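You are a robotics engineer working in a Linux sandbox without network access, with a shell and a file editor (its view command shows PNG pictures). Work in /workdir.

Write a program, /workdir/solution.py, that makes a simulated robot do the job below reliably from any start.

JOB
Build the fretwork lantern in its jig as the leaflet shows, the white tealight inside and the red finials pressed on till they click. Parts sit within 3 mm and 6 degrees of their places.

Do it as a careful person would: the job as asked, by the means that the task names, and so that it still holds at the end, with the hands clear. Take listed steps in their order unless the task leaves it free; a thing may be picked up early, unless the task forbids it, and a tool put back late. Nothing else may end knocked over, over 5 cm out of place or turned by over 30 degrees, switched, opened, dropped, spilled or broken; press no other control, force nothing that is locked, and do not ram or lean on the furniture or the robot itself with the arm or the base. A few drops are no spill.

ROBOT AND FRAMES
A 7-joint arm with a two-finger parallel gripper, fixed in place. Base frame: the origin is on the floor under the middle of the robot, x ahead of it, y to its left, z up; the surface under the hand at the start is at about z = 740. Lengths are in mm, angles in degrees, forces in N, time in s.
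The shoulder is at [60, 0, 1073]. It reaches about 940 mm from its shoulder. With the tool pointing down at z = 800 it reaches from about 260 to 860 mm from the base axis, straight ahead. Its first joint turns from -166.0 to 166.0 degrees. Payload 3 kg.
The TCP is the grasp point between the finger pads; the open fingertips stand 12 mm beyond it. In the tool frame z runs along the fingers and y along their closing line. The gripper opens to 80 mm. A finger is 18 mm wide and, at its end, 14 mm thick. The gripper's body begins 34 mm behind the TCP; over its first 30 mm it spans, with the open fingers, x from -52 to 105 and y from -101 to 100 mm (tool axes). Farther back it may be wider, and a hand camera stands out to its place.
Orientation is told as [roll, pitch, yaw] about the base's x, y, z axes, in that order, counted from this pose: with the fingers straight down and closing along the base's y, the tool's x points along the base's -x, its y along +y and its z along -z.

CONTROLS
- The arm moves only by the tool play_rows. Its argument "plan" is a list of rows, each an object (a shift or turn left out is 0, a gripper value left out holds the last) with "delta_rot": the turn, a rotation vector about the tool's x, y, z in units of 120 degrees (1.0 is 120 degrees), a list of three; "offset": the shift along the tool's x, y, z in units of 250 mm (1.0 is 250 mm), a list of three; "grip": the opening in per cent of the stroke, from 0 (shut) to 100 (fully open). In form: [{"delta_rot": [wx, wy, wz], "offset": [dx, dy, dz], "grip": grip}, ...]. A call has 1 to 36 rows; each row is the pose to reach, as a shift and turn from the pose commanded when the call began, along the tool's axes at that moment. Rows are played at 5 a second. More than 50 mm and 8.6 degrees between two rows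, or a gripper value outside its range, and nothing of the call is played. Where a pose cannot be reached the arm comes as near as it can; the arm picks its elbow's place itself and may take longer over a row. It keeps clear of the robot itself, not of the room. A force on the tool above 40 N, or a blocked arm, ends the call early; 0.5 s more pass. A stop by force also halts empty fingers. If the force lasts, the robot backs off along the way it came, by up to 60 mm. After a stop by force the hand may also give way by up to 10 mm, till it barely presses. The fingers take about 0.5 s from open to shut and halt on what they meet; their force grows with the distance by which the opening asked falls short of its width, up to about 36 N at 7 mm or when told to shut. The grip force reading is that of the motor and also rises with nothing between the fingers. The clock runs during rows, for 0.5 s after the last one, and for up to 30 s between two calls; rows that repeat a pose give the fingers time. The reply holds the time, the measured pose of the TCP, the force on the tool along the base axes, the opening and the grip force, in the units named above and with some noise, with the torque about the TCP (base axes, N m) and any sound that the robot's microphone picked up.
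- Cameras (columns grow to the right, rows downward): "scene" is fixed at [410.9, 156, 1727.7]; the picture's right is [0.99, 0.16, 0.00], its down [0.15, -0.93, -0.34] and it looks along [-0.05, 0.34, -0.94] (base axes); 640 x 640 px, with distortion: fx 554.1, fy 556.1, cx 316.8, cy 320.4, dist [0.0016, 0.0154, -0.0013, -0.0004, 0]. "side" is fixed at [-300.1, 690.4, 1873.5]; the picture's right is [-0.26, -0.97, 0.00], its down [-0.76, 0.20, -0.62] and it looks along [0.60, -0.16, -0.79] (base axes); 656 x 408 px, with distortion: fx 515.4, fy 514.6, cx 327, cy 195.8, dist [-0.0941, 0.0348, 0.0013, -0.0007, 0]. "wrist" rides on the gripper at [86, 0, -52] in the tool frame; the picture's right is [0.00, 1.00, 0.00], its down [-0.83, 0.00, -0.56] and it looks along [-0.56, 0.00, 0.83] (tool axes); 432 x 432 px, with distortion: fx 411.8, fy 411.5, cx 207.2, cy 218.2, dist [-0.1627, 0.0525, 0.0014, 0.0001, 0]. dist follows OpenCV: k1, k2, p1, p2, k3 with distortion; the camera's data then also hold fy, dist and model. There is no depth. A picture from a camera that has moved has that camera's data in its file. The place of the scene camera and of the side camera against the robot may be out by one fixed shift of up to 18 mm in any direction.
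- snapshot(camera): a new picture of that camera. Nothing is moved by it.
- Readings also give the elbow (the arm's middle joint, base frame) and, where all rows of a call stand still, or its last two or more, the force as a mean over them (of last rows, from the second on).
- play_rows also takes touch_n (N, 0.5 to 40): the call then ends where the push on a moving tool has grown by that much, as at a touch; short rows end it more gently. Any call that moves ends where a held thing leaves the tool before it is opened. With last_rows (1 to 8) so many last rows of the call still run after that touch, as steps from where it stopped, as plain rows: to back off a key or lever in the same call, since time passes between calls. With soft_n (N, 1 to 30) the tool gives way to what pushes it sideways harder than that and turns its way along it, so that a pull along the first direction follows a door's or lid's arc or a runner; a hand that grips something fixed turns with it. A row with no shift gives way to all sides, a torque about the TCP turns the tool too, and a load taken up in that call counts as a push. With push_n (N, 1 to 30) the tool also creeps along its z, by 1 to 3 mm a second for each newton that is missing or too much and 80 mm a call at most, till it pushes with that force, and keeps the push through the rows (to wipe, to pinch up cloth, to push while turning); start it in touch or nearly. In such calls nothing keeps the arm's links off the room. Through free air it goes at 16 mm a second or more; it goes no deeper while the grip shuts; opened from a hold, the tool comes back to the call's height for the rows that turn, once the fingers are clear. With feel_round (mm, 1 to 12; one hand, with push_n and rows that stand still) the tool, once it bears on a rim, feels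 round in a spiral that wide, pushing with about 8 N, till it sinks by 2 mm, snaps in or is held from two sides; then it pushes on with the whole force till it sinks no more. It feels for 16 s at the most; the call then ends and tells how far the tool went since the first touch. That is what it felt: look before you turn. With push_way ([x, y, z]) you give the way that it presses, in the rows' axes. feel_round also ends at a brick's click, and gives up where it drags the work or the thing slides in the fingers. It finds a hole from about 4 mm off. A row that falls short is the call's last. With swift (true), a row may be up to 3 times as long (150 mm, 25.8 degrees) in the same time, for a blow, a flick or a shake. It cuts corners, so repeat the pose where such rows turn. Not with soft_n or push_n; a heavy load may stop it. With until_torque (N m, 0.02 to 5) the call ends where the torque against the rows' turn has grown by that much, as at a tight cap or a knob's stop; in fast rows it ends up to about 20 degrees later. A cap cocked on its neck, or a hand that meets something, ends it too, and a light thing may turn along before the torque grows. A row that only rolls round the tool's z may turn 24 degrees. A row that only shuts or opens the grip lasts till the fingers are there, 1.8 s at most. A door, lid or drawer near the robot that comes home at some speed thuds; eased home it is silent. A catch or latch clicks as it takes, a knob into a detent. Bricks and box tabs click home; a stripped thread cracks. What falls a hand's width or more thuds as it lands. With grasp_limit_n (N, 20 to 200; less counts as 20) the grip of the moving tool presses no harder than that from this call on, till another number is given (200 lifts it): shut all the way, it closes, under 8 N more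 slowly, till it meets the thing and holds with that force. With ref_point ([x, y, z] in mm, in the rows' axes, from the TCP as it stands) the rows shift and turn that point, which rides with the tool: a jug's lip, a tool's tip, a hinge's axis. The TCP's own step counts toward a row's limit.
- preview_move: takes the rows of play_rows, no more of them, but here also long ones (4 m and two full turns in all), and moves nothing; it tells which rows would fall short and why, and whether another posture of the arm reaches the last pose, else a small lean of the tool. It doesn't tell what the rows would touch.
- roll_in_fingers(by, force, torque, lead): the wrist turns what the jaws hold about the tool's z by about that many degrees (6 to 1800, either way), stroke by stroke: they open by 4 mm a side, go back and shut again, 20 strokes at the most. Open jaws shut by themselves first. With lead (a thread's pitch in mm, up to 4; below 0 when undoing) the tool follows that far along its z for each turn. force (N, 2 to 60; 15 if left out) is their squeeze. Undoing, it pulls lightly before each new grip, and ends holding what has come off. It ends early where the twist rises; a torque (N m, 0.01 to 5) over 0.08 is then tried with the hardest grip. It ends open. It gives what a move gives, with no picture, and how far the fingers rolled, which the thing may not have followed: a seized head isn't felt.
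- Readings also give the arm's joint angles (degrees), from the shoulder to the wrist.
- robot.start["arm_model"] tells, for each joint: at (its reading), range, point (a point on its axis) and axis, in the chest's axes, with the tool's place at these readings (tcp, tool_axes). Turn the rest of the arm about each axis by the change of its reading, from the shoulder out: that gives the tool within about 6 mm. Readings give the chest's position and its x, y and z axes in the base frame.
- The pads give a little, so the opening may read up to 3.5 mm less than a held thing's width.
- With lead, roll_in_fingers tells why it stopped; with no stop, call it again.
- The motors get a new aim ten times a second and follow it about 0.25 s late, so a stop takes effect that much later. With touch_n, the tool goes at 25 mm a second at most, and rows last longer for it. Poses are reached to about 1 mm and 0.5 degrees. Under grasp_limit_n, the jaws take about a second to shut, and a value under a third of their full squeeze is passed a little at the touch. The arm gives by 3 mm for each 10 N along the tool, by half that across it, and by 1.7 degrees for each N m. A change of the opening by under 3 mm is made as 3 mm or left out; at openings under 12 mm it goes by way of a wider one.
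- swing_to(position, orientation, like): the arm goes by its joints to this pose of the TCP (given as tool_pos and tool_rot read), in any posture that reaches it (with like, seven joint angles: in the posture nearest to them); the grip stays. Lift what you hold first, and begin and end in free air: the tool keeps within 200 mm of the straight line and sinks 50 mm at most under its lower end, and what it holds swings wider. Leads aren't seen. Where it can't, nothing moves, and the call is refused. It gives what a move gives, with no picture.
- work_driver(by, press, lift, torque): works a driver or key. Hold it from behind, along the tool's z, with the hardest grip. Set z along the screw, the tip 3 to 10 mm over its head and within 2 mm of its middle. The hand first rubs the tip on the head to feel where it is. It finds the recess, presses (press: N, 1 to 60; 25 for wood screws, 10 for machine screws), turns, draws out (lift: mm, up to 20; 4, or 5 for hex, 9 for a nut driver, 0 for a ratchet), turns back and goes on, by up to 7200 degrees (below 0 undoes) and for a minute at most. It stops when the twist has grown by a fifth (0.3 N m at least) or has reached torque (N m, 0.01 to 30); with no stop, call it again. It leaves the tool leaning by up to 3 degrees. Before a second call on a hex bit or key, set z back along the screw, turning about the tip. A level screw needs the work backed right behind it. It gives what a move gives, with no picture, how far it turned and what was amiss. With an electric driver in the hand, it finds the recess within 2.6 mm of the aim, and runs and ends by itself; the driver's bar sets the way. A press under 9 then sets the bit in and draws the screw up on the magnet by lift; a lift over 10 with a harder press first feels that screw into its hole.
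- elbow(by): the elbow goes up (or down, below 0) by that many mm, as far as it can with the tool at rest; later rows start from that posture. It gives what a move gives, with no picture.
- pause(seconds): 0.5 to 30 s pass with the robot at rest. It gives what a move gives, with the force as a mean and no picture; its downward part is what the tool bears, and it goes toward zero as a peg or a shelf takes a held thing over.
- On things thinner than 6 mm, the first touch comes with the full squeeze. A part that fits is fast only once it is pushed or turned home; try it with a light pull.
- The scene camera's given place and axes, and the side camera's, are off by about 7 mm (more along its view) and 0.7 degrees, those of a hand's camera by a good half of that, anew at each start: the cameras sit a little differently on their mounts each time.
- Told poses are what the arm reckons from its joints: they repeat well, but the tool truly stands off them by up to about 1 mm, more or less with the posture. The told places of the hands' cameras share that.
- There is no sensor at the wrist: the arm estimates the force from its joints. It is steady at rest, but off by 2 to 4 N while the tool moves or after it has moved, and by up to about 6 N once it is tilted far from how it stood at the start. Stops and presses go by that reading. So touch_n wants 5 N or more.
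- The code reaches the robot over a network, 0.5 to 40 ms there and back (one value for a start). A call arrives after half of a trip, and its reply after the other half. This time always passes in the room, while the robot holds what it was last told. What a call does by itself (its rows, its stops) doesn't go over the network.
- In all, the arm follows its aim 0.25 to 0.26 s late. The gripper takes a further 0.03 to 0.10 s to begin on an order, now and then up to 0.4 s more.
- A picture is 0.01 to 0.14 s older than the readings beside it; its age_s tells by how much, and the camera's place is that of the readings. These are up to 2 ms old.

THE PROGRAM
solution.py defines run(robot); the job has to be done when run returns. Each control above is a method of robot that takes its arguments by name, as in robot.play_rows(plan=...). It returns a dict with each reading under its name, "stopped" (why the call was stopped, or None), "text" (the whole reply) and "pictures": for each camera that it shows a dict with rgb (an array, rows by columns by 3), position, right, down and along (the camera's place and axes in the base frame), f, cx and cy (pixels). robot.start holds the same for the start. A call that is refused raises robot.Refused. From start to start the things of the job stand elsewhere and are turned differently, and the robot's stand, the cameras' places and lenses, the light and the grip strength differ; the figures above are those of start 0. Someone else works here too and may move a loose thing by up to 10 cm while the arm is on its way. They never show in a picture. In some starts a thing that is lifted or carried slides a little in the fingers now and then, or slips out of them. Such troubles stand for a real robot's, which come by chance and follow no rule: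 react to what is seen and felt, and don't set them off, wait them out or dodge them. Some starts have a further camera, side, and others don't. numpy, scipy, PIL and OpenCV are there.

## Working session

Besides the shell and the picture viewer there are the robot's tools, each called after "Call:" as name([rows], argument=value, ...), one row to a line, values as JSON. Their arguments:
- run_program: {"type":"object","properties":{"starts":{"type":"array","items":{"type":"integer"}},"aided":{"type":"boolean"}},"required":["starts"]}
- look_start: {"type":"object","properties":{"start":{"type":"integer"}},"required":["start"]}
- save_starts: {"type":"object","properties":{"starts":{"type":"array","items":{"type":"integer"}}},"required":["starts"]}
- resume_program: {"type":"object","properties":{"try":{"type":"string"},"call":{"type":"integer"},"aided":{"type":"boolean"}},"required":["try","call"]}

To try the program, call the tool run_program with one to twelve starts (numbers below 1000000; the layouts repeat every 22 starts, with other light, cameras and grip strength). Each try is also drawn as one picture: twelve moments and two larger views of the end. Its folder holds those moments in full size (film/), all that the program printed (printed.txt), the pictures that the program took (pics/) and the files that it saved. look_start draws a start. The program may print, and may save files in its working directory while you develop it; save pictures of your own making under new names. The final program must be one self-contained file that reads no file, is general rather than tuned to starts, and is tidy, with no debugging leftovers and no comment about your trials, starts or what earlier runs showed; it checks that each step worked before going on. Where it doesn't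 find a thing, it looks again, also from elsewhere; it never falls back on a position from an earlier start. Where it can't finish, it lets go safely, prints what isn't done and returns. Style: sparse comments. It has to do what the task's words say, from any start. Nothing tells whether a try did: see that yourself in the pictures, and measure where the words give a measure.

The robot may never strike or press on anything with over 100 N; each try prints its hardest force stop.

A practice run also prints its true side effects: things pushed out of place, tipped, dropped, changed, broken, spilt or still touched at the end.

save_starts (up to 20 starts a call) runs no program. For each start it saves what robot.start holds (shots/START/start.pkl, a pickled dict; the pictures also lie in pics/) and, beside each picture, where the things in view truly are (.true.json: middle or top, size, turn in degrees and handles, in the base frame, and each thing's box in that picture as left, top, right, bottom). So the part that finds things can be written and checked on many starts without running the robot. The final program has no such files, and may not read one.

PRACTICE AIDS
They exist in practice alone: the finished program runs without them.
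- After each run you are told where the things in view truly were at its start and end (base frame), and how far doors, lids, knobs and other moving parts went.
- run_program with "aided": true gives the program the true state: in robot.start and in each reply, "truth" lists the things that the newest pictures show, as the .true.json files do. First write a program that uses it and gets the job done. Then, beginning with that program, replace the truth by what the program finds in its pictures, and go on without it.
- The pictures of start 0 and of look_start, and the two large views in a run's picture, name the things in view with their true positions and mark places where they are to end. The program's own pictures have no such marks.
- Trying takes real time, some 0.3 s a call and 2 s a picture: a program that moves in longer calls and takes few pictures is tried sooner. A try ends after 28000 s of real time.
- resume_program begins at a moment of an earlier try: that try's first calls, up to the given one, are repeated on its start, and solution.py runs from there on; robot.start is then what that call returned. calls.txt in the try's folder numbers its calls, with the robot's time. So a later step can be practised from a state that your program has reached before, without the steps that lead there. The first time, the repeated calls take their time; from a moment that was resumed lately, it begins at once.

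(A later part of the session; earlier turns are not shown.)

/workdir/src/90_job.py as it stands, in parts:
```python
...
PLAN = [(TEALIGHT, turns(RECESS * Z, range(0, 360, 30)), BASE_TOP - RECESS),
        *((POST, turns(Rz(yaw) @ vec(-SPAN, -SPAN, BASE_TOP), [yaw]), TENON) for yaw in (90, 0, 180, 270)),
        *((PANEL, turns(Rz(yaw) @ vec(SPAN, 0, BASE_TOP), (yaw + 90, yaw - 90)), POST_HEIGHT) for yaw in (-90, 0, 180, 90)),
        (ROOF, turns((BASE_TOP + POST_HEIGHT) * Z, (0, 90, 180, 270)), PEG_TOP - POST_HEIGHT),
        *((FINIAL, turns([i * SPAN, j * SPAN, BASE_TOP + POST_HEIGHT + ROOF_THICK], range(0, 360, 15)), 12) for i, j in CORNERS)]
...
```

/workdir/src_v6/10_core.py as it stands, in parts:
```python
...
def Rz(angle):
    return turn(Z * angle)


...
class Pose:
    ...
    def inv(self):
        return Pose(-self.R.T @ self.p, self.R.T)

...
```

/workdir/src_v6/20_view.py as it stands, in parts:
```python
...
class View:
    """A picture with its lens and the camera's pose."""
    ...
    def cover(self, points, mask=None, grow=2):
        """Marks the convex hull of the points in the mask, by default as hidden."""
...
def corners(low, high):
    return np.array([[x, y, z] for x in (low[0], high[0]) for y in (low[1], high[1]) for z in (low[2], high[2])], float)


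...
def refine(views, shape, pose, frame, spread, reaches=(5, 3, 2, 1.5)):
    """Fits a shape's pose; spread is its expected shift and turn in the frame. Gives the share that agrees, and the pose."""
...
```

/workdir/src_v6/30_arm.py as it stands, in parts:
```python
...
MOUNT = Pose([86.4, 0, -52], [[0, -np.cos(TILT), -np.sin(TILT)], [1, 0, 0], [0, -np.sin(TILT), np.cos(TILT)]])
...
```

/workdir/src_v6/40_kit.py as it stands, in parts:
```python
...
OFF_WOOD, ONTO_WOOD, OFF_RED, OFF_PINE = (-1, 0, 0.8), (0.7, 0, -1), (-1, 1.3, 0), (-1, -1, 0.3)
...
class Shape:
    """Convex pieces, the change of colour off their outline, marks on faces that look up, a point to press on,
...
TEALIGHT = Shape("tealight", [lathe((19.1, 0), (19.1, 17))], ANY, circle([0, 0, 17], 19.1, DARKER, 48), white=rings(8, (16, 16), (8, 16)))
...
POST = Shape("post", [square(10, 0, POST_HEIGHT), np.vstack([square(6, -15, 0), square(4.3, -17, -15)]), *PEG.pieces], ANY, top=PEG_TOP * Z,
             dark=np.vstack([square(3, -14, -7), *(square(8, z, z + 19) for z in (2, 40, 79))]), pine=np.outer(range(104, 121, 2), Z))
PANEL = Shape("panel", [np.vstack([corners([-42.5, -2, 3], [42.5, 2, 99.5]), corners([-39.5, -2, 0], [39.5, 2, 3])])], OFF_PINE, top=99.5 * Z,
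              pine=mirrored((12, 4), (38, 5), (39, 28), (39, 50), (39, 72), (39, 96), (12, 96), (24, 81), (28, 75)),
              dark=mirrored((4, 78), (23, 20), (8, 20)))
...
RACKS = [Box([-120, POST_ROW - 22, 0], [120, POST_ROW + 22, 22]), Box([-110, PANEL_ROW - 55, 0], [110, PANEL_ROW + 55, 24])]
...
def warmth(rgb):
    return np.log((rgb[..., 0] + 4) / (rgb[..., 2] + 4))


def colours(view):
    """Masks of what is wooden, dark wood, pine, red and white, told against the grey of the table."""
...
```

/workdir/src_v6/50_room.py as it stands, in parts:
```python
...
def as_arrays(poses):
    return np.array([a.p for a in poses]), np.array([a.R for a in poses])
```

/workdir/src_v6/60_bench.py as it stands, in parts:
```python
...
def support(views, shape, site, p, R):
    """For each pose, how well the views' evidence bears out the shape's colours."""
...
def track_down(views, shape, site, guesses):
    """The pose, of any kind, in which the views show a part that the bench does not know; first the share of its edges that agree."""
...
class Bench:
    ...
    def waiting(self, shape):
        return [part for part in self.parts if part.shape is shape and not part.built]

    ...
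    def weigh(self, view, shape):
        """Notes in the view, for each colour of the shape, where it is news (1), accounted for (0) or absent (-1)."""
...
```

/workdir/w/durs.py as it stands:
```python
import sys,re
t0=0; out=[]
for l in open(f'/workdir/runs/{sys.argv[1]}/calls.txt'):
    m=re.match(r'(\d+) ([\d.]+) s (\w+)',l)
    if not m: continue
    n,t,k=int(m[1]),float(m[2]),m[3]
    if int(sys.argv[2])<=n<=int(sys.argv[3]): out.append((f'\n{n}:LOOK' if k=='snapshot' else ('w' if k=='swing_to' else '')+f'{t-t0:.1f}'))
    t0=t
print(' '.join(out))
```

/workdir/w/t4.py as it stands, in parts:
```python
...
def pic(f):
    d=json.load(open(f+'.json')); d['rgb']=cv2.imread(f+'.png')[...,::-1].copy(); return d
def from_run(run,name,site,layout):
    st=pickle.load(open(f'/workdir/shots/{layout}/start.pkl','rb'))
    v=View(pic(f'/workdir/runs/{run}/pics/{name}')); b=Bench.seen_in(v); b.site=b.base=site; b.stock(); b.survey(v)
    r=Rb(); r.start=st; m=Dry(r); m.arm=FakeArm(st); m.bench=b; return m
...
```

Call:
run_program(starts=[92,93,94,95,96,97,98,99,100,101,102,107], aided=false)

```text
start 92: the program ran to its end; ended at 717 s after 483 calls; force stops 0; side effects: none; picture: runs/035_start92/film.png
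truly, at the start (base frame, mm): white tealight middle [769.0, 214.0, 748.0], turned -75.0 degrees; lantern roof middle [495.0, 238.0, 755.0], turned 104.0 degrees; grooved post middle [368.0, 524.0, 815.0], turned -45.0 degrees; fretwork panel middle [284.0, 609.0, 794.0], turned -45.0 degrees; grooved post middle [408.0, 564.0, 815.0], turned 45.0 degrees; fretwork panel middle [323.0, 648.0, 794.0], turned -45.0 degrees; grooved post middle [448.0, 603.0, 815.0], turned 45.0 degrees; fretwork panel middle [363.0, 688.0, 794.0], turned -45.0 degrees; grooved post middle [487.0, 643.0, 815.0], turned -45.0 degrees; fretwork panel middle [402.0, 728.0, 794.0], turned -45.0 degrees; red finial middle [671.0, 306.0, 750.0], turned -50.0 degrees; red finial middle [536.0, 619.0, 750.0], turned -150.0 degrees; red finial middle [713.0, 434.0, 750.0], turned -147.0 degrees; red finial middle [844.0, 280.0, 750.0], turned -110.0 degrees; lantern base middle [548.0, 463.0, 751.0], turned -45.0 degrees
truly, at the end (base frame, mm): white tealight middle [548.0, 463.0, 763.0], turned -53.0 degrees; lantern roof middle [548.0, 463.0, 877.0], turned 135.0 degrees; grooved post middle [481.0, 463.0, 815.0], turned -45.0 degrees; fretwork panel middle [515.0, 498.0, 812.0], turned -135.0 degrees; grooved post middle [548.0, 531.0, 814.0], turned -135.0 degrees; fretwork panel middle [514.0, 429.0, 812.0], turned -45.0 degrees; grooved post middle [549.0, 395.0, 814.0], turned 46.0 degrees; fretwork panel middle [582.0, 497.0, 812.0], turned -45.0 degrees; grooved post middle [616.0, 463.0, 815.0], turned 135.0 degrees; fretwork panel middle [582.0, 429.0, 812.0], turned -135.0 degrees; red finial middle [616.0, 463.0, 885.0], turned -51.0 degrees; red finial middle [549.0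, 395.0, 885.0], turned 166.0 degrees; red finial middle [481.0, 463.0, 885.0], turned 143.0 degrees; red finial middle [548.0, 531.0, 885.0], turned 156.0 degrees

start 93: the program ran to its end; ended at 710 s after 484 calls; force stops 0; side effects: none; picture: runs/035_start93/film.png
truly, at the start (base frame, mm): white tealight middle [699.0, -334.0, 748.0], turned -98.0 degrees; lantern roof middle [512.0, 23.0, 755.0], turned 29.0 degrees; grooved post middle [631.0, 160.0, 815.0], turned -90.0 degrees; fretwork panel middle [631.0, 280.0, 794.0], turned -90.0 degrees; grooved post middle [687.0, 160.0, 815.0], turned 0.0 degrees; fretwork panel middle [687.0, 280.0, 794.0], turned -90.0 degrees; grooved post middle [743.0, 160.0, 815.0], turned 0.0 degrees; fretwork panel middle [743.0, 280.0, 794.0], turned -90.0 degrees; grooved post middle [799.0, 160.0, 815.0], turned -90.0 degrees; fretwork panel middle [799.0, 280.0, 794.0], turned -90.0 degrees; red finial middle [804.0, -240.0, 750.0], turned 24.0 degrees; red finial middle [822.0, 102.0, 750.0], turned 177.0 degrees; red finial middle [690.0, -111.0, 750.0], turned -10.0 degrees; red finial middle [889.0, -279.0, 750.0], turned -57.0 degrees
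truly, at the end (base frame, mm): white tealight middle [715.0, -11.0, 763.0], turned -61.0 degrees; lantern roof middle [715.0, -10.0, 877.0], turned 0.0 degrees; grooved post middle [667.0, 38.0, 815.0], turned -89.0 degrees; fretwork panel middle [716.0, 38.0, 812.0], turned 180.0 degrees; grooved post middle [763.0, 38.0, 814.0], turned -180.0 degrees; fretwork panel middle [667.0, -10.0, 812.0], turned -90.0 degrees; grooved post middle [668.0, -59.0, 814.0], turned 0.0 degrees; fretwork panel middle [763.0, -10.0, 812.0], turned -90.0 degrees; grooved post middle [764.0, -58.0, 814.0], turned 90.0 degrees; fretwork panel middle [716.0, -58.0, 812.0], turned -180.0 degrees; red finial middle [667.0, 37.0, 885.0], turned -132.0 degrees; red finial middle [668.0, -59.0, 885.0], turned -142.0 degrees; red finial middle [764.0, -58.0, 885.0], turned -71.0 degrees; red finial middle [763.0, 38.0, 885.0], turned 90.0 degrees

start 94: the program ran to its end; ended at 644 s after 434 calls; force stops 0; side effects: none; picture: runs/035_start94/film.png
truly, at the start (base frame, mm): white tealight middle [888.0, -290.0, 748.0], turned -87.0 degrees; lantern roof middle [535.0, -259.0, 755.0], turned -57.0 degrees; grooved post middle [581.0, 210.0, 815.0], turned -90.0 degrees; fretwork panel middle [581.0, 330.0, 794.0], turned -90.0 degrees; grooved post middle [637.0, 210.0, 815.0], turned 0.0 degrees; fretwork panel middle [637.0, 330.0, 794.0], turned -90.0 degrees; grooved post middle [693.0, 210.0, 815.0], turned 0.0 degrees; fretwork panel middle [693.0, 330.0, 794.0], turned -90.0 degrees; grooved post middle [749.0, 210.0, 815.0], turned -90.0 degrees; fretwork panel middle [749.0, 330.0, 794.0], turned -90.0 degrees; red finial middle [763.0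, -104.0, 750.0], turned -139.0 degrees; red finial middle [658.0, -95.0, 750.0], turned -161.0 degrees; red finial middle [721.0, -277.0, 750.0], turned 145.0 degrees; red finial middle [606.0, -75.0, 750.0], turned 91.0 degrees
truly, at the end (base frame, mm): white tealight middle [665.0, 40.0, 763.0], turned 108.0 degrees; lantern roof middle [665.0, 40.0, 877.0], turned 0.0 degrees; grooved post middle [617.0, 88.0, 815.0], turned -90.0 degrees; fretwork panel middle [666.0, 88.0, 812.0], turned 180.0 degrees; grooved post middle [713.0, 88.0, 814.0], turned 180.0 degrees; fretwork panel middle [617.0, 40.0, 812.0], turned -90.0 degrees; grooved post middle [617.0, -8.0, 814.0], turned 0.0 degrees; fretwork panel middle [713.0, 40.0, 812.0], turned -90.0 degrees; grooved post middle [713.0, -8.0, 814.0], turned 91.0 degrees; fretwork panel middle [665.0, -8.0, 812.0], turned -180.0 degrees; red finial middle [617.0, -8.0, 885.0], turned -91.0 degrees; red finial middle [617.0, 88.0, 885.0], turned 104.0 degrees; red finial middle [713.0, -8.0, 885.0], turned -89.0 degrees; red finial middle [713.0, 88.0, 885.0], turned 85.0 degrees

start 95: the program ran to its end; ended at 660 s after 455 calls; force stops 0; side effects: none; picture: runs/035_start95/film.png
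truly, at the start (base frame, mm): white tealight middle [702.0, -378.0, 748.0], turned 68.0 degrees; lantern roof middle [430.0, -162.0, 755.0], turned 3.0 degrees; grooved post middle [581.0, 110.0, 815.0], turned -90.0 degrees; fretwork panel middle [581.0, 230.0, 794.0], turned -90.0 degrees; grooved post middle [637.0, 110.0, 815.0], turned 0.0 degrees; fretwork panel middle [637.0, 230.0, 794.0], turned -90.0 degrees; grooved post middle [693.0, 110.0, 815.0], turned 0.0 degrees; fretwork panel middle [693.0, 230.0, 794.0], turned -90.0 degrees; grooved post middle [749.0, 110.0, 815.0], turned -90.0 degrees; fretwork panel middle [749.0, 230.0, 794.0], turned -90.0 degrees; red finial middle [655.0, -224.0, 750.0], turned 65.0 degrees; red finial middle [790.0, 52.0, 750.0], turned 34.0 degrees; red finial middle [539.0, -426.0, 750.0], turned 59.0 degrees; red finial middle [773.0, -141.0, 750.0], turned -12.0 degrees; lantern base middle [665.0, -60.0, 751.0], turned -90.0 degrees
truly, at the end (base frame, mm): white tealight middle [665.0, -59.0, 763.0], turned 94.0 degrees; lantern roof middle [666.0, -59.0, 877.0], turned 0.0 degrees; grooved post middle [618.0, -11.0, 815.0], turned -90.0 degrees; fretwork panel middle [666.0, -12.0, 812.0], turned 180.0 degrees; grooved post middle [714.0, -12.0, 814.0], turned 180.0 degrees; fretwork panel middle [617.0, -59.0, 812.0], turned -90.0 degrees; grooved post middle [618.0, -107.0, 814.0], turned 1.0 degrees; fretwork panel middle [714.0, -60.0, 812.0], turned -90.0 degrees; grooved post middle [714.0, -107.0, 815.0], turned 90.0 degrees; fretwork panel middle [666.0, -108.0, 812.0], turned 180.0 degrees; red finial middle [618.0, -11.0, 885.0], turned 125.0 degrees; red finial middle [618.0, -107.0, 885.0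], turned -150.0 degrees; red finial middle [714.0, -12.0, 885.0], turned 106.0 degrees; red finial middle [714.0, -107.0, 885.0], turned -164.0 degrees

start 96: the program ran to its end; ended at 755 s after 512 calls; force stops 0; side effects: none; picture: runs/035_start96/film.png
truly, at the start (base frame, mm): white tealight middle [901.0, -231.0, 748.0], turned 4.0 degrees; lantern roof middle [621.0, -167.0, 755.0], turned -87.0 degrees; grooved post middle [581.0, 210.0, 815.0], turned -90.0 degrees; fretwork panel middle [581.0, 330.0, 794.0], turned -90.0 degrees; grooved post middle [637.0, 210.0, 815.0], turned 0.0 degrees; fretwork panel middle [637.0, 330.0, 794.0], turned -90.0 degrees; grooved post middle [693.0, 210.0, 815.0], turned 0.0 degrees; fretwork panel middle [693.0, 330.0, 794.0], turned -90.0 degrees; grooved post middle [749.0, 210.0, 815.0], turned -90.0 degrees; fretwork panel middle [749.0, 330.0, 794.0], turned -90.0 degrees; red finial middle [752.0, -181.0, 750.0], turned -21.0 degrees; red finial middle [501.0, 48.0, 750.0], turned -91.0 degrees; red finial middle [752.0, -287.0, 750.0], turned 175.0 degrees; red finial middle [525.0, -24.0, 750.0], turned 127.0 degrees; lantern base middle [665.0, 40.0, 751.0], turned -90.0 degrees
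truly, at the end (base frame, mm): white tealight middle [665.0, 41.0, 763.0], turned -160.0 degrees; lantern roof middle [665.0, 41.0, 877.0], turned -90.0 degrees; grooved post middle [617.0, 89.0, 815.0], turned -90.0 degrees; fretwork panel middle [666.0, 88.0, 812.0], turned -180.0 degrees; grooved post middle [713.0, 89.0, 814.0], turned -180.0 degrees; fretwork panel middle [617.0, 41.0, 812.0], turned -90.0 degrees; grooved post middle [617.0, -7.0, 814.0], turned 0.0 degrees; fretwork panel middle [713.0, 41.0, 812.0], turned -90.0 degrees; grooved post middle [713.0, -7.0, 814.0], turned 91.0 degrees; fretwork panel middle [665.0, -7.0, 812.0], turned 180.0 degrees; red finial middle [617.0, 89.0, 885.0], turned 102.0 degrees; red finial middle [713.0, 89.0, 885.0], turned 87.0 degrees; red finial middle [617.0, -7.0, 885.0], turned -91.0 degrees; red finial middle [713.0, -7.0, 885.0], turned -107.0 degrees

start 97: the program ran to its end; ended at 698 s after 466 calls; force stops 0; side effects: none; picture: runs/035_start97/film.png
truly, at the start (base frame, mm): white tealight middle [628.0, -410.0, 748.0], turned 151.0 degrees; lantern roof middle [636.0, -275.0, 755.0], turned -7.0 degrees; grooved post middle [581.0, 110.0, 815.0], turned -90.0 degrees; fretwork panel middle [581.0, 230.0, 794.0], turned -90.0 degrees; grooved post middle [637.0, 110.0, 815.0], turned 0.0 degrees; fretwork panel middle [637.0, 230.0, 794.0], turned -90.0 degrees; grooved post middle [693.0, 110.0, 815.0], turned 0.0 degrees; fretwork panel middle [693.0, 230.0, 794.0], turned -90.0 degrees; grooved post middle [749.0, 110.0, 815.0], turned -90.0 degrees; fretwork panel middle [749.0, 230.0, 794.0], turned -90.0 degrees; red finial middle [794.0, -320.0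, 750.0], turned 107.0 degrees; red finial middle [790.0, -14.0, 750.0], turned -8.0 degrees; red finial middle [746.0, -197.0, 750.0], turned -164.0 degrees; red finial middle [685.0, -396.0, 750.0], turned -16.0 degrees; lantern base middle [665.0, -60.0, 751.0], turned -90.0 degrees
truly, at the end (base frame, mm): lantern roof middle [664.0, -61.0, 877.0], turned 0.0 degrees; grooved post middle [617.0, -13.0, 815.0], turned -90.0 degrees; fretwork panel middle [665.0, -13.0, 812.0], turned 180.0 degrees; grooved post middle [713.0, -12.0, 814.0], turned 180.0 degrees; fretwork panel middle [617.0, -61.0, 812.0], turned -90.0 degrees; grooved post middle [617.0, -109.0, 814.0], turned 0.0 degrees; fretwork panel middle [713.0, -61.0, 812.0], turned -90.0 degrees; grooved post middle [713.0, -109.0, 814.0], turned 90.0 degrees; fretwork panel middle [665.0, -109.0, 812.0], turned -180.0 degrees; red finial middle [713.0, -12.0, 885.0], turned 122.0 degrees; red finial middle [617.0, -109.0, 885.0], turned -137.0 degrees; red finial middle [713.0, -109.0, 885.0], turned -73.0 degrees; red finial middle [617.0, -13.0, 885.0], turned 87.0 degrees

start 98: the program ran to its end; ended at 736 s after 451 calls; force stops 0; side effects: none; picture: runs/035_start98/film.png
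truly, at the start (base frame, mm): white tealight middle [782.0, -217.0, 748.0], turned 121.0 degrees; lantern roof middle [438.0, -166.0, 755.0], turned 178.0 degrees; grooved post middle [581.0, 110.0, 815.0], turned -90.0 degrees; fretwork panel middle [581.0, 230.0, 794.0], turned -90.0 degrees; grooved post middle [637.0, 110.0, 815.0], turned 0.0 degrees; fretwork panel middle [637.0, 230.0, 794.0], turned -90.0 degrees; grooved post middle [693.0, 110.0, 815.0], turned 0.0 degrees; fretwork panel middle [693.0, 230.0, 794.0], turned -90.0 degrees; grooved post middle [749.0, 110.0, 815.0], turned -90.0 degrees; fretwork panel middle [749.0, 230.0, 794.0], turned -90.0 degrees; red finial middle [604.0, -175.0, 750.0], turned 29.0 degrees; red finial middle [764.0, 44.0, 750.0], turned 178.0 degrees; red finial middle [563.0, -375.0, 750.0], turned 77.0 degrees; red finial middle [551.0, -211.0, 750.0], turned 137.0 degrees; lantern base middle [665.0, -60.0, 751.0], turned -90.0 degrees
truly, at the end (base frame, mm): white tealight middle [664.0, -60.0, 763.0], turned 136.0 degrees; lantern roof middle [438.0, -166.0, 755.0], turned 178.0 degrees; grooved post middle [617.0, -12.0, 814.0], turned -89.0 degrees; fretwork panel middle [617.0, -60.0, 812.0], turned -90.0 degrees; grooved post middle [713.0, -12.0, 814.0], turned -180.0 degrees; fretwork panel middle [637.0, 229.0, 794.0], turned -90.0 degrees; grooved post middle [617.0, -108.0, 814.0], turned 0.0 degrees; fretwork panel middle [713.0, -59.0, 812.0], turned -90.0 degrees; grooved post middle [713.0, -108.0, 814.0], turned 90.0 degrees; fretwork panel middle [665.0, -108.0, 812.0], turned 180.0 degrees; red finial middle [604.0, -175.0, 750.0], turned 29.0 degrees; red finial middle [764.0, 44.0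, 750.0], turned 178.0 degrees; red finial middle [563.0, -375.0, 750.0], turned 77.0 degrees; red finial middle [551.0, -211.0, 750.0], turned 137.0 degrees
Stopped: a panel is nowhere to be seen. Not built in: panel, roof, finial, finial, finial, finial.

start 99: the program ran to its end; ended at 587 s after 397 calls; force stops 0; side effects: none; picture: runs/035_start99/film.png
truly, at the start (base frame, mm): white tealight middle [786.0, -40.0, 748.0], turned 177.0 degrees; lantern roof middle [535.0, -36.0, 755.0], turned 123.0 degrees; grooved post middle [581.0, 310.0, 815.0], turned -90.0 degrees; fretwork panel middle [581.0, 430.0, 794.0], turned -90.0 degrees; grooved post middle [637.0, 310.0, 815.0], turned 0.0 degrees; fretwork panel middle [637.0, 430.0, 794.0], turned -90.0 degrees; grooved post middle [693.0, 310.0, 815.0], turned 0.0 degrees; fretwork panel middle [693.0, 430.0, 794.0], turned -90.0 degrees; grooved post middle [749.0, 310.0, 815.0], turned -90.0 degrees; fretwork panel middle [749.0, 430.0, 794.0], turned -90.0 degrees; red finial middle [539.0, 235.0, 750.0], turned 150.0 degrees; red finial middle [698.0, -131.0, 750.0], turned 62.0 degrees; red finial middle [838.0, -239.0, 750.0], turned -148.0 degrees; red finial middle [714.0, -61.0, 750.0], turned -40.0 degrees; long pine arm middle [675.0, -320.0, 751.0], turned 0.0 degrees; short pine arm middle [675.0, -400.0, 751.0], turned 0.0 degrees
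truly, at the end (base frame, mm): white tealight middle [665.0, 139.0, 763.0], turned -163.0 degrees; lantern roof middle [665.0, 140.0, 877.0], turned -180.0 degrees; grooved post middle [617.0, 188.0, 814.0], turned -90.0 degrees; fretwork panel middle [665.0, 188.0, 812.0], turned 180.0 degrees; grooved post middle [713.0, 188.0, 814.0], turned -179.0 degrees; fretwork panel middle [617.0, 140.0, 812.0], turned -90.0 degrees; grooved post middle [617.0, 92.0, 814.0], turned 0.0 degrees; fretwork panel middle [713.0, 139.0, 812.0], turned -90.0 degrees; grooved post middle [713.0, 92.0, 814.0], turned 90.0 degrees; fretwork panel middle [665.0, 92.0, 812.0], turned 0.0 degrees; red finial middle [617.0, 92.0, 885.0], turned -102.0 degrees; red finial middle [713.0, 188.0, 885.0], turned 84.0 degrees; red finial middle [617.0, 188.0, 885.0], turned 113.0 degrees; red finial middle [713.0, 92.0, 885.0], turned -77.0 degrees

start 100: the program ran to its end; ended at 711 s after 470 calls; force stops 0; side effects: none; picture: runs/035_start100/film.png
truly, at the start (base frame, mm): white tealight middle [635.0, -343.0, 748.0], turned 43.0 degrees; lantern roof middle [489.0, -129.0, 755.0], turned 29.0 degrees; grooved post middle [581.0, 160.0, 815.0], turned -90.0 degrees; fretwork panel middle [581.0, 280.0, 794.0], turned -90.0 degrees; grooved post middle [637.0, 160.0, 815.0], turned 0.0 degrees; fretwork panel middle [637.0, 280.0, 794.0], turned -90.0 degrees; grooved post middle [693.0, 160.0, 815.0], turned 0.0 degrees; fretwork panel middle [693.0, 280.0, 794.0], turned -90.0 degrees; grooved post middle [749.0, 160.0, 815.0], turned -90.0 degrees; fretwork panel middle [749.0, 280.0, 794.0], turned -90.0 degrees; red finial middle [542.0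, 31.0, 750.0], turned -147.0 degrees; red finial middle [753.0, -123.0, 750.0], turned 35.0 degrees; red finial middle [761.0, -239.0, 750.0], turned 140.0 degrees; red finial middle [897.0, -275.0, 750.0], turned -90.0 degrees; lantern base middle [665.0, -10.0, 751.0], turned -90.0 degrees
truly, at the end (base frame, mm): white tealight middle [664.0, -11.0, 763.0], turned 67.0 degrees; lantern roof middle [665.0, -10.0, 877.0], turned 0.0 degrees; grooved post middle [617.0, 37.0, 815.0], turned -88.0 degrees; fretwork panel middle [665.0, 38.0, 812.0], turned -180.0 degrees; grooved post middle [713.0, 38.0, 814.0], turned -179.0 degrees; fretwork panel middle [617.0, -11.0, 812.0], turned -90.0 degrees; grooved post middle [617.0, -59.0, 814.0], turned 1.0 degrees; fretwork panel middle [713.0, -10.0, 812.0], turned -90.0 degrees; grooved post middle [713.0, -58.0, 815.0], turned 91.0 degrees; fretwork panel middle [665.0, -58.0, 812.0], turned -180.0 degrees; red finial middle [713.0, -58.0, 885.0], turned -159.0 degrees; red finial middle [713.0, 38.0, 885.0], turned 88.0 degrees; red finial middle [617.0, 37.0, 885.0], turned 32.0 degrees; red finial middle [617.0, -59.0, 885.0], turned -70.0 degrees

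start 101: the program ran to its end; ended at 687 s after 460 calls; force stops 0; side effects: none; picture: runs/035_start101/film.png
truly, at the start (base frame, mm): white tealight middle [752.0, -154.0, 748.0], turned 0.0 degrees; lantern roof middle [598.0, -181.0, 755.0], turned 126.0 degrees; grooved post middle [581.0, 210.0, 815.0], turned -90.0 degrees; fretwork panel middle [581.0, 330.0, 794.0], turned -90.0 degrees; grooved post middle [637.0, 210.0, 815.0], turned 0.0 degrees; fretwork panel middle [637.0, 330.0, 794.0], turned -90.0 degrees; grooved post middle [693.0, 210.0, 815.0], turned 0.0 degrees; fretwork panel middle [693.0, 330.0, 794.0], turned -90.0 degrees; grooved post middle [749.0, 210.0, 815.0], turned -90.0 degrees; fretwork panel middle [749.0, 330.0, 794.0], turned -90.0 degrees; red finial middle [564.0, -52.0, 750.0], turned 136.0 degrees; red finial middle [724.0, -229.0, 750.0], turned 15.0 degrees; red finial middle [885.0, -173.0, 750.0], turned 146.0 degrees; red finial middle [786.0, -231.0, 750.0], turned -173.0 degrees
truly, at the end (base frame, mm): white tealight middle [665.0, 41.0, 763.0], turned 7.0 degrees; lantern roof middle [666.0, 41.0, 877.0], turned 180.0 degrees; grooved post middle [618.0, 89.0, 815.0], turned -91.0 degrees; fretwork panel middle [666.0, 88.0, 812.0], turned 180.0 degrees; grooved post middle [714.0, 88.0, 814.0], turned 180.0 degrees; fretwork panel middle [617.0, 41.0, 812.0], turned -90.0 degrees; grooved post middle [618.0, -7.0, 814.0], turned 1.0 degrees; fretwork panel middle [714.0, 40.0, 812.0], turned -90.0 degrees; grooved post middle [714.0, -7.0, 815.0], turned 91.0 degrees; fretwork panel middle [666.0, -7.0, 812.0], turned 180.0 degrees; red finial middle [714.0, 88.0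, 885.0], turned 88.0 degrees; red finial middle [618.0, -7.0, 885.0], turned -88.0 degrees; red finial middle [618.0, 89.0, 885.0], turned 102.0 degrees; red finial middle [713.0, -7.0, 885.0], turned -75.0 degrees

start 102: the program ran to its end; ended at 1360 s after 782 calls; force stops 0; side effects: none; picture: runs/035_start102/film.png
truly, at the start (base frame, mm): white tealight middle [654.0, -201.0, 748.0], turned 60.0 degrees; lantern roof middle [510.0, -214.0, 755.0], turned 60.0 degrees; grooved post middle [581.0, 160.0, 815.0], turned -90.0 degrees; fretwork panel middle [581.0, 280.0, 794.0], turned -90.0 degrees; grooved post middle [637.0, 160.0, 815.0], turned 0.0 degrees; fretwork panel middle [637.0, 280.0, 794.0], turned -90.0 degrees; grooved post middle [693.0, 160.0, 815.0], turned 0.0 degrees; fretwork panel middle [693.0, 280.0, 794.0], turned -90.0 degrees; grooved post middle [749.0, 160.0, 815.0], turned -90.0 degrees; fretwork panel middle [749.0, 280.0, 794.0], turned -90.0 degrees; red finial middle [811.0, -414.0, 750.0], turned 155.0 degrees; red finial middle [891.0, -135.0, 750.0], turned -96.0 degrees; red finial middle [533.0, 64.0, 750.0], turned -172.0 degrees; red finial middle [820.0, -298.0, 750.0], turned 112.0 degrees; lantern base middle [665.0, -10.0, 751.0], turned -90.0 degrees
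truly, at the end (base frame, mm): white tealight middle [666.0, -9.0, 763.0], turned 70.0 degrees; lantern roof middle [666.0, -9.0, 877.0], turned 90.0 degrees; grooved post middle [618.0, 39.0, 814.0], turned -90.0 degrees; fretwork panel middle [666.0, 39.0, 812.0], turned 180.0 degrees; grooved post middle [714.0, 39.0, 815.0], turned 180.0 degrees; fretwork panel middle [618.0, -8.0, 812.0], turned -90.0 degrees; grooved post middle [617.0, -57.0, 815.0], turned 0.0 degrees; fretwork panel middle [713.0, -9.0, 812.0], turned -90.0 degrees; grooved post middle [713.0, -57.0, 814.0], turned 91.0 degrees; fretwork panel middle [666.0, -57.0, 812.0], turned 180.0 degrees; red finial middle [617.0, -57.0, 885.0], turned -158.0 degrees; red finial middle [891.0, -135.0, 750.0], turned -96.0 degrees; red finial middle [714.0, 39.0, 885.0], turned 125.0 degrees; red finial middle [713.0, -57.0, 885.0], turned -76.0 degrees
Stopped: no finial can be taken. Not built in: finial.

start 107: the program ran to its end; ended at 773 s after 496 calls; force stops 0; side effects: none; picture: runs/035_start107/film.png
truly, at the start (base frame, mm): white tealight middle [697.0, 468.0, 748.0], turned -148.0 degrees; lantern roof middle [396.0, 355.0, 755.0], turned 93.0 degrees; grooved post middle [298.0, 595.0, 815.0], turned -45.0 degrees; fretwork panel middle [213.0, 680.0, 794.0], turned -45.0 degrees; grooved post middle [337.0, 634.0, 815.0], turned 45.0 degrees; fretwork panel middle [252.0, 719.0, 794.0], turned -45.0 degrees; grooved post middle [377.0, 674.0, 815.0], turned 45.0 degrees; fretwork panel middle [292.0, 759.0, 794.0], turned -45.0 degrees; grooved post middle [416.0, 713.0, 815.0], turned -45.0 degrees; fretwork panel middle [332.0, 798.0, 794.0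], turned -45.0 degrees; red finial middle [605.0, 484.0, 750.0], turned 174.0 degrees; red finial middle [488.0, 699.0, 750.0], turned 10.0 degrees; red finial middle [587.0, 577.0, 750.0], turned 93.0 degrees; red finial middle [586.0, 266.0, 750.0], turned -124.0 degrees; lantern base middle [477.0, 534.0, 751.0], turned -45.0 degrees
truly, at the end (base frame, mm): white tealight middle [477.0, 533.0, 763.0], turned -138.0 degrees; lantern roof middle [477.0, 534.0, 877.0], turned 134.0 degrees; grooved post middle [409.0, 534.0, 814.0], turned -45.0 degrees; fretwork panel middle [443.0, 568.0, 812.0], turned -135.0 degrees; grooved post middle [477.0, 602.0, 814.0], turned -135.0 degrees; fretwork panel middle [443.0, 500.0, 812.0], turned -45.0 degrees; grooved post middle [477.0, 466.0, 814.0], turned 44.0 degrees; fretwork panel middle [511.0, 568.0, 812.0], turned -46.0 degrees; grooved post middle [545.0, 533.0, 814.0], turned 135.0 degrees; fretwork panel middle [511.0, 500.0, 812.0], turned 44.0 degrees; red finial middle [409.0, 534.0, 885.0], turned -167.0 degrees; red finial middle [477.0, 602.0, 885.0], turned 163.0 degrees; red finial middle [477.0, 466.0, 885.0], turned -28.0 degrees; red finial middle [545.0, 533.0, 885.0], turned -48.0 degrees
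```

```bash
cd /workdir; cp solution.py final_v3.py; python3 w/durs.py 035_start98 170 300 | cut -c1-150; ls runs/035_start98/pics | grep png | awk -F_ '$1>195' | tr '\n' ' '
```

```text
0.9 
171:LOOK w13.3 0.9 
174:LOOK w3.0 0.9 
177:LOOK w3.1 0.9 
180:LOOK w6.3 0.9 
183:LOOK w18.7 0.9 1.1 
187:LOOK 1.5 3.4 0.7 1.1 1.1 0.8 w0.9 0.9 0.7 1.6 1.7 0.9 1.3 w2.0 w1.8 0.9 1.1 
205:LOOK 1.2 3.4 1.1 1.1 1.3 w2.3 w2.2 0.9 0.7 2.0 0.7 0.7 0.7 1.5 0.9 1.4 1.1 1.4 0.8 w4.9 0.9 
227:LOOK w1.7 0.9 0.9 
231:LOOK 1.2 3.1 1.1 1.3 w3.2 0.9 0.7 1.9 0.7 1.6 0.9 1.1 1.5 1.3 
246:LOOK w3.2 0.9 
249:LOOK w4.7 0.9 1.1 
253:LOOK 1.1 3.1 1.1 1.1 1.6 w2.1 0.9 0.8 1.9 0.9 1.5 4.1 1.1 1.1 1.3 
269:LOOK 2.5 w2.1 0.9 1.2 
274:LOOK 1.2 3.1 1.1 1.1 1.7 w1.6 0.9 0.7 1.9 0.7 0.7 0.8 1.5 4.1 1.1 1.5 1.3 
292:LOOK 2.5 w2.2 1.6 1.1 
297:LOOK 1.1 3.1 0.7
197_wrist.png 201_wrist.png 205_wrist.png 208_wrist.png 211_wrist.png 215_wrist.png 220_wrist.png 239_wrist.png 263_wrist.png 267_wrist.png 283_wrist.png 286_scene.png 290_wrist.png 307_wrist.png 312_wrist.png 331_wrist.png 337_wrist.png 351_scene.png 354_wrist.png 357_wrist.png 360_wrist.png 364_wrist.png 367_wrist.png 370_wrist.png 373_wrist.png 377_wrist.png 380_wrist.png 383_wrist.png 386_wrist.png 391_wrist.png 411_wrist.png 414_scene.png 418_scene.png 422_scene.png 425_wrist.png 428_wrist.png 431_wrist.png 434_wrist.png 437_wrist.png 441_wrist.png 444_wrist.png 447_wrist.png 450_wrist.png 453_wrist.png 456_wrist.png 460_scene.png 463_wrist.png 466_wrist.png 469_wrist.png 472_wrist.png 475_wrist.png 478_wrist.png 482_wrist.png 485_wrist.png 488_wrist.png 491_wrist.png 494_wrist.png 
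```

```bash
cd /workdir; cat > w/pm.py <<'E'
import cv2,sys,numpy as np,glob
run=sys.argv[1]; size=int(sys.argv[3]) if len(sys.argv)>3 else 300; ims=[]
for n in sys.argv[2].split(','):
    f=glob.glob(f'/workdir/runs/{run}/pics/{int(n):03d}_*.png')[0]; im=cv2.resize(cv2.imread(f),(size,size),interpolation=cv2.INTER_AREA)
    cv2.putText(im,n,(5,20),0,0.7,(0,255,255),2); ims.append(im)
k=min(len(ims),4); ims+=[np.zeros_like(ims[0])]*(-len(ims)%k)
cv2.imwrite('/workdir/w/m.png',np.vstack([np.hstack(ims[i:i+k]) for i in range(0,len(ims),k)]))
E
python3 w/pm.py 035_start98 337,351,354,357,360,364,373,386 300; python3 w/durs.py 035_start98 297 312 | cut -c1-150
```

```text
297:LOOK 1.1 3.1 0.7 0.7 0.7 0.7 1.1 1.4 1.9 1.3 0.8 w2.5 0.9 
311:LOOK w4.6
```

View /workdir/w/m.png

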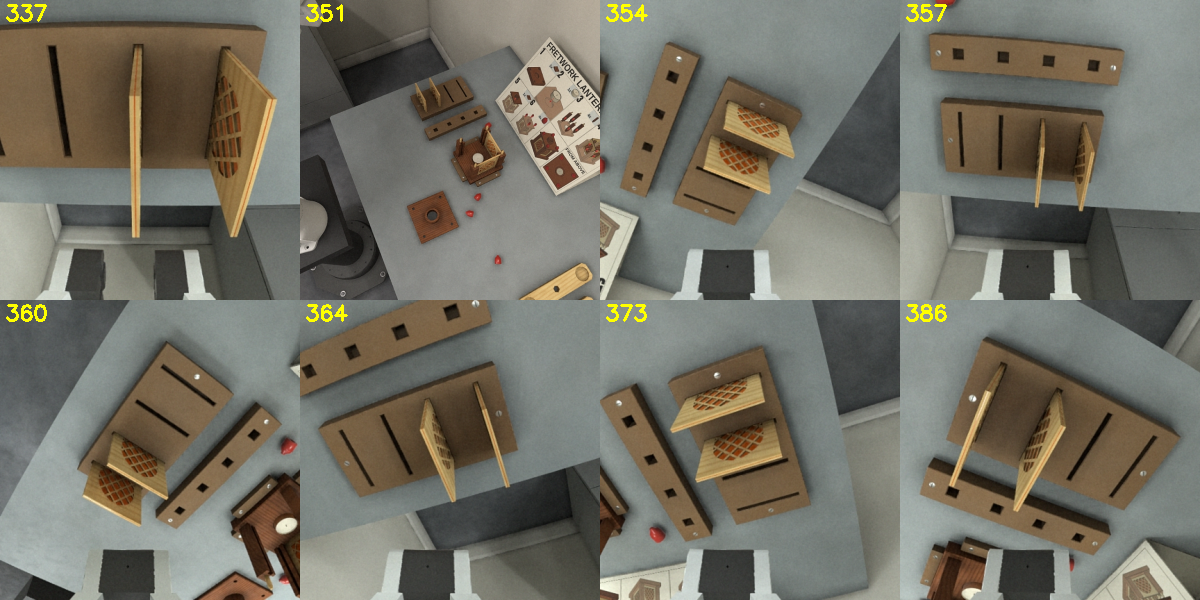

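```bash
cd /workdir; cat > w/t7.py <<'E'
from t4 import *
run='035_start98'; ims=[]
for n in ('351_scene','354_wrist','364_wrist','386_wrist'):
    v=View(pic(f'/workdir/runs/{run}/pics/{n}')); c=colours(v); im=v.rgb//3
    im[c['wood']]=(90,90,90); im[c['dark']]=(0,0,255); im[c['pine']]=(255,255,0); im[c['red']]=(255,0,0)
    ims.append(cv2.resize(im,(320,320),interpolation=cv2.INTER_AREA))
cv2.imwrite('w/m.png',np.hstack(ims)[...,::-1])
v=View(pic(f'/workdir/runs/{run}/pics/386_wrist')); rgb=v.smooth
grey=(np.abs(warmth(rgb))<0.4)&(rgb.sum(2)>0.7*np.percentile(rgb.sum(2),70)); g=np.median(rgb[grey],axis=0); print(g)
for nm,(x,y) in dict(rack=(330,170),rack2=(160,130),panel=(205,200),panel2=(105,210)).items():
    c=rgb[y,x]*128/g; print(nm,c,-np.diff(np.log(c+4)))
E
python3 w/t7.py
```

```text
[128.8  136.4  132.59]
rack [116.1   89.31  65.26] [0.25 0.3 ]
rack2 [80.78 61.26 45.36] [0.26 0.28]
panel [92.25 63.6  35.3 ] [0.35 0.54]
panel2 [121.22  93.84  70.35] [0.25 0.27]
```

View /workdir/w/m.png

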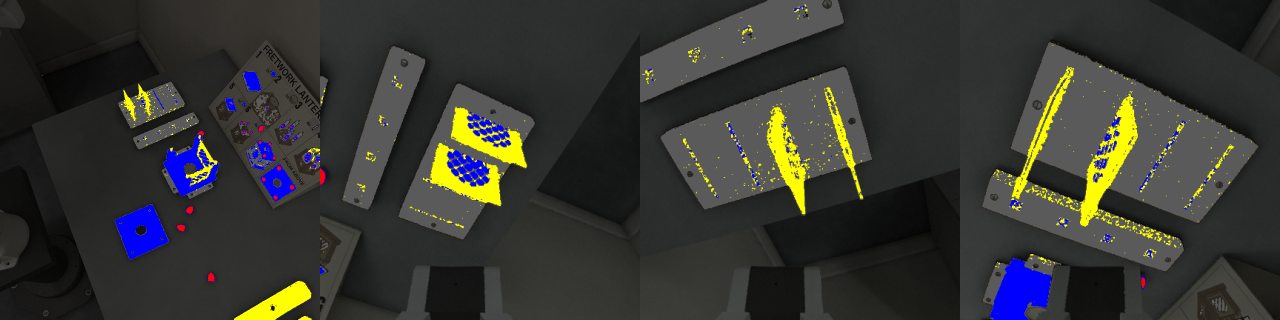

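```bash
cd /workdir; cat > w/t7.py <<'E'
from t4 import *
run='035_start98'; site=Pose([665,-60,740],Rz(0))
m=from_run(run,sorted(glob.glob(f'runs/{run}/pics/0*_scene.png'))[1].split('/')[-1][:-4],site,10); b=m.bench
posts,panels=b.waiting(POST),b.waiting(PANEL)
for p,(sh,pl,_) in zip(posts+panels[2:],PLAN[1:]): p.pose=site@pl[0]; p.built=True
target=panels[1]; b.parts=[p for p in b.parts if p is not target and p.shape is not TEALIGHT]
RK=Shape('r',[x.corners() for x in RACKS],OFF_WOOD)
def load():
    V=[View(pic(f'runs/{run}/pics/351_scene'),site@b.eye)]
    for n in (354,357,360,364,367,370,373):
        v=View(pic(f'runs/{run}/pics/{n}_wrist')); v.hand=v.pose@MOUNT.inv(); v.cover(v.hand(corners([-11,-35,-30],[11,35,11])))
        sh,P=refine([v],RK,site,site@Pose([0,240,0]),(5,5,3,.4,.4,.4),(8,5,3,2)); v.pose=site@P.inv()@v.pose; V.append(v)
    return [b.weigh(v,PANEL) for v in V]
V=load()
if __name__=='__main__':
  for k in (4,8):
    share,pose=track_down(V[:k],PANEL,site,[]); print(k,round(share,2),site.inv()(pose(PANEL.middle)).round(),pose.R[:,2].round(2),'| true',site.inv()(target.middle).round(),'support true/found',support(V[:k],PANEL,site,*as_arrays([target.pose,pose])).round(), 'guess',round(track_down(V[:k],PANEL,site,[target.pose])[0],2))
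E
python3 w/t7.py; python3 w/durs.py 035_start102 64 135 | cut -c1-150; ls runs/035_start102/pics | grep png | awk -F_ '$1>65 && $1<190' | tr '\n' ' '
```

```text
4 0.63 [-28. 290.  61.] [0.01 0.   1.  ] | true [-28. 290.  54.] support true/found [24. 19.] guess 0.63
8 0.53 [-28. 289.  61.] [ 0.02 -0.    1.  ] | true [-28. 290.  54.] support true/found [24. 22.] guess 0.68
3.1 0.8 0.7 0.7 1.6 1.1 w1.4 1.0 
72:LOOK 0.8 1.9 1.5 0.8 1.1 1.3 
79:LOOK 1.0 w2.7 1.0 
83:LOOK w7.5 w2.8 1.7 1.0 
88:LOOK w8.3 0.9 1.0 
92:LOOK 3.2 3.2 1.1 1.1 0.9 w2.4 w2.4 0.9 0.7 0.8 0.7 0.7 1.6 2.0 1.1 1.4 1.8 w3.1 1.0 0.9 
113:LOOK 1.0 3.2 1.1 1.1 2.0 w0.7 1.0 0.7 0.7 1.8 1.1 1.4 0.7 w4.8 1.0 
129:LOOK w5.1 0.9 
132:LOOK w3.5 1.0 
135:LOOK
068_scene.png 074_wrist.png 086_wrist.png 094_wrist.png 099_scene.png 105_wrist.png 110_wrist.png 135_wrist.png 153_scene.png 156_wrist.png 160_wrist.png 163_wrist.png 167_wrist.png 170_wrist.png 173_wrist.png 177_wrist.png 181_scene.png 185_wrist.png 
```

```bash
cd /workdir; python3 w/pm.py 035_start102 99,105,110,135,153,156,177,185 300; python3 w/durs.py 035_start102 135 175 | cut -c1-150
```

```text
135:LOOK w5.6 0.9 
138:LOOK w13.1 0.9 
141:LOOK w3.3 1.0 
144:LOOK w3.2 1.0 
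147:LOOK w6.4 0.9 
150:LOOK w19.6 0.9 
153:LOOK w4.5 0.9 1.1 
157:LOOK 1.0 3.2 0.7 1.1 1.2 w5.4 0.9 0.8 1.9 1.5 1.0 1.1 1.1 1.4 
172:LOOK w3.1 1.7 0.9
```

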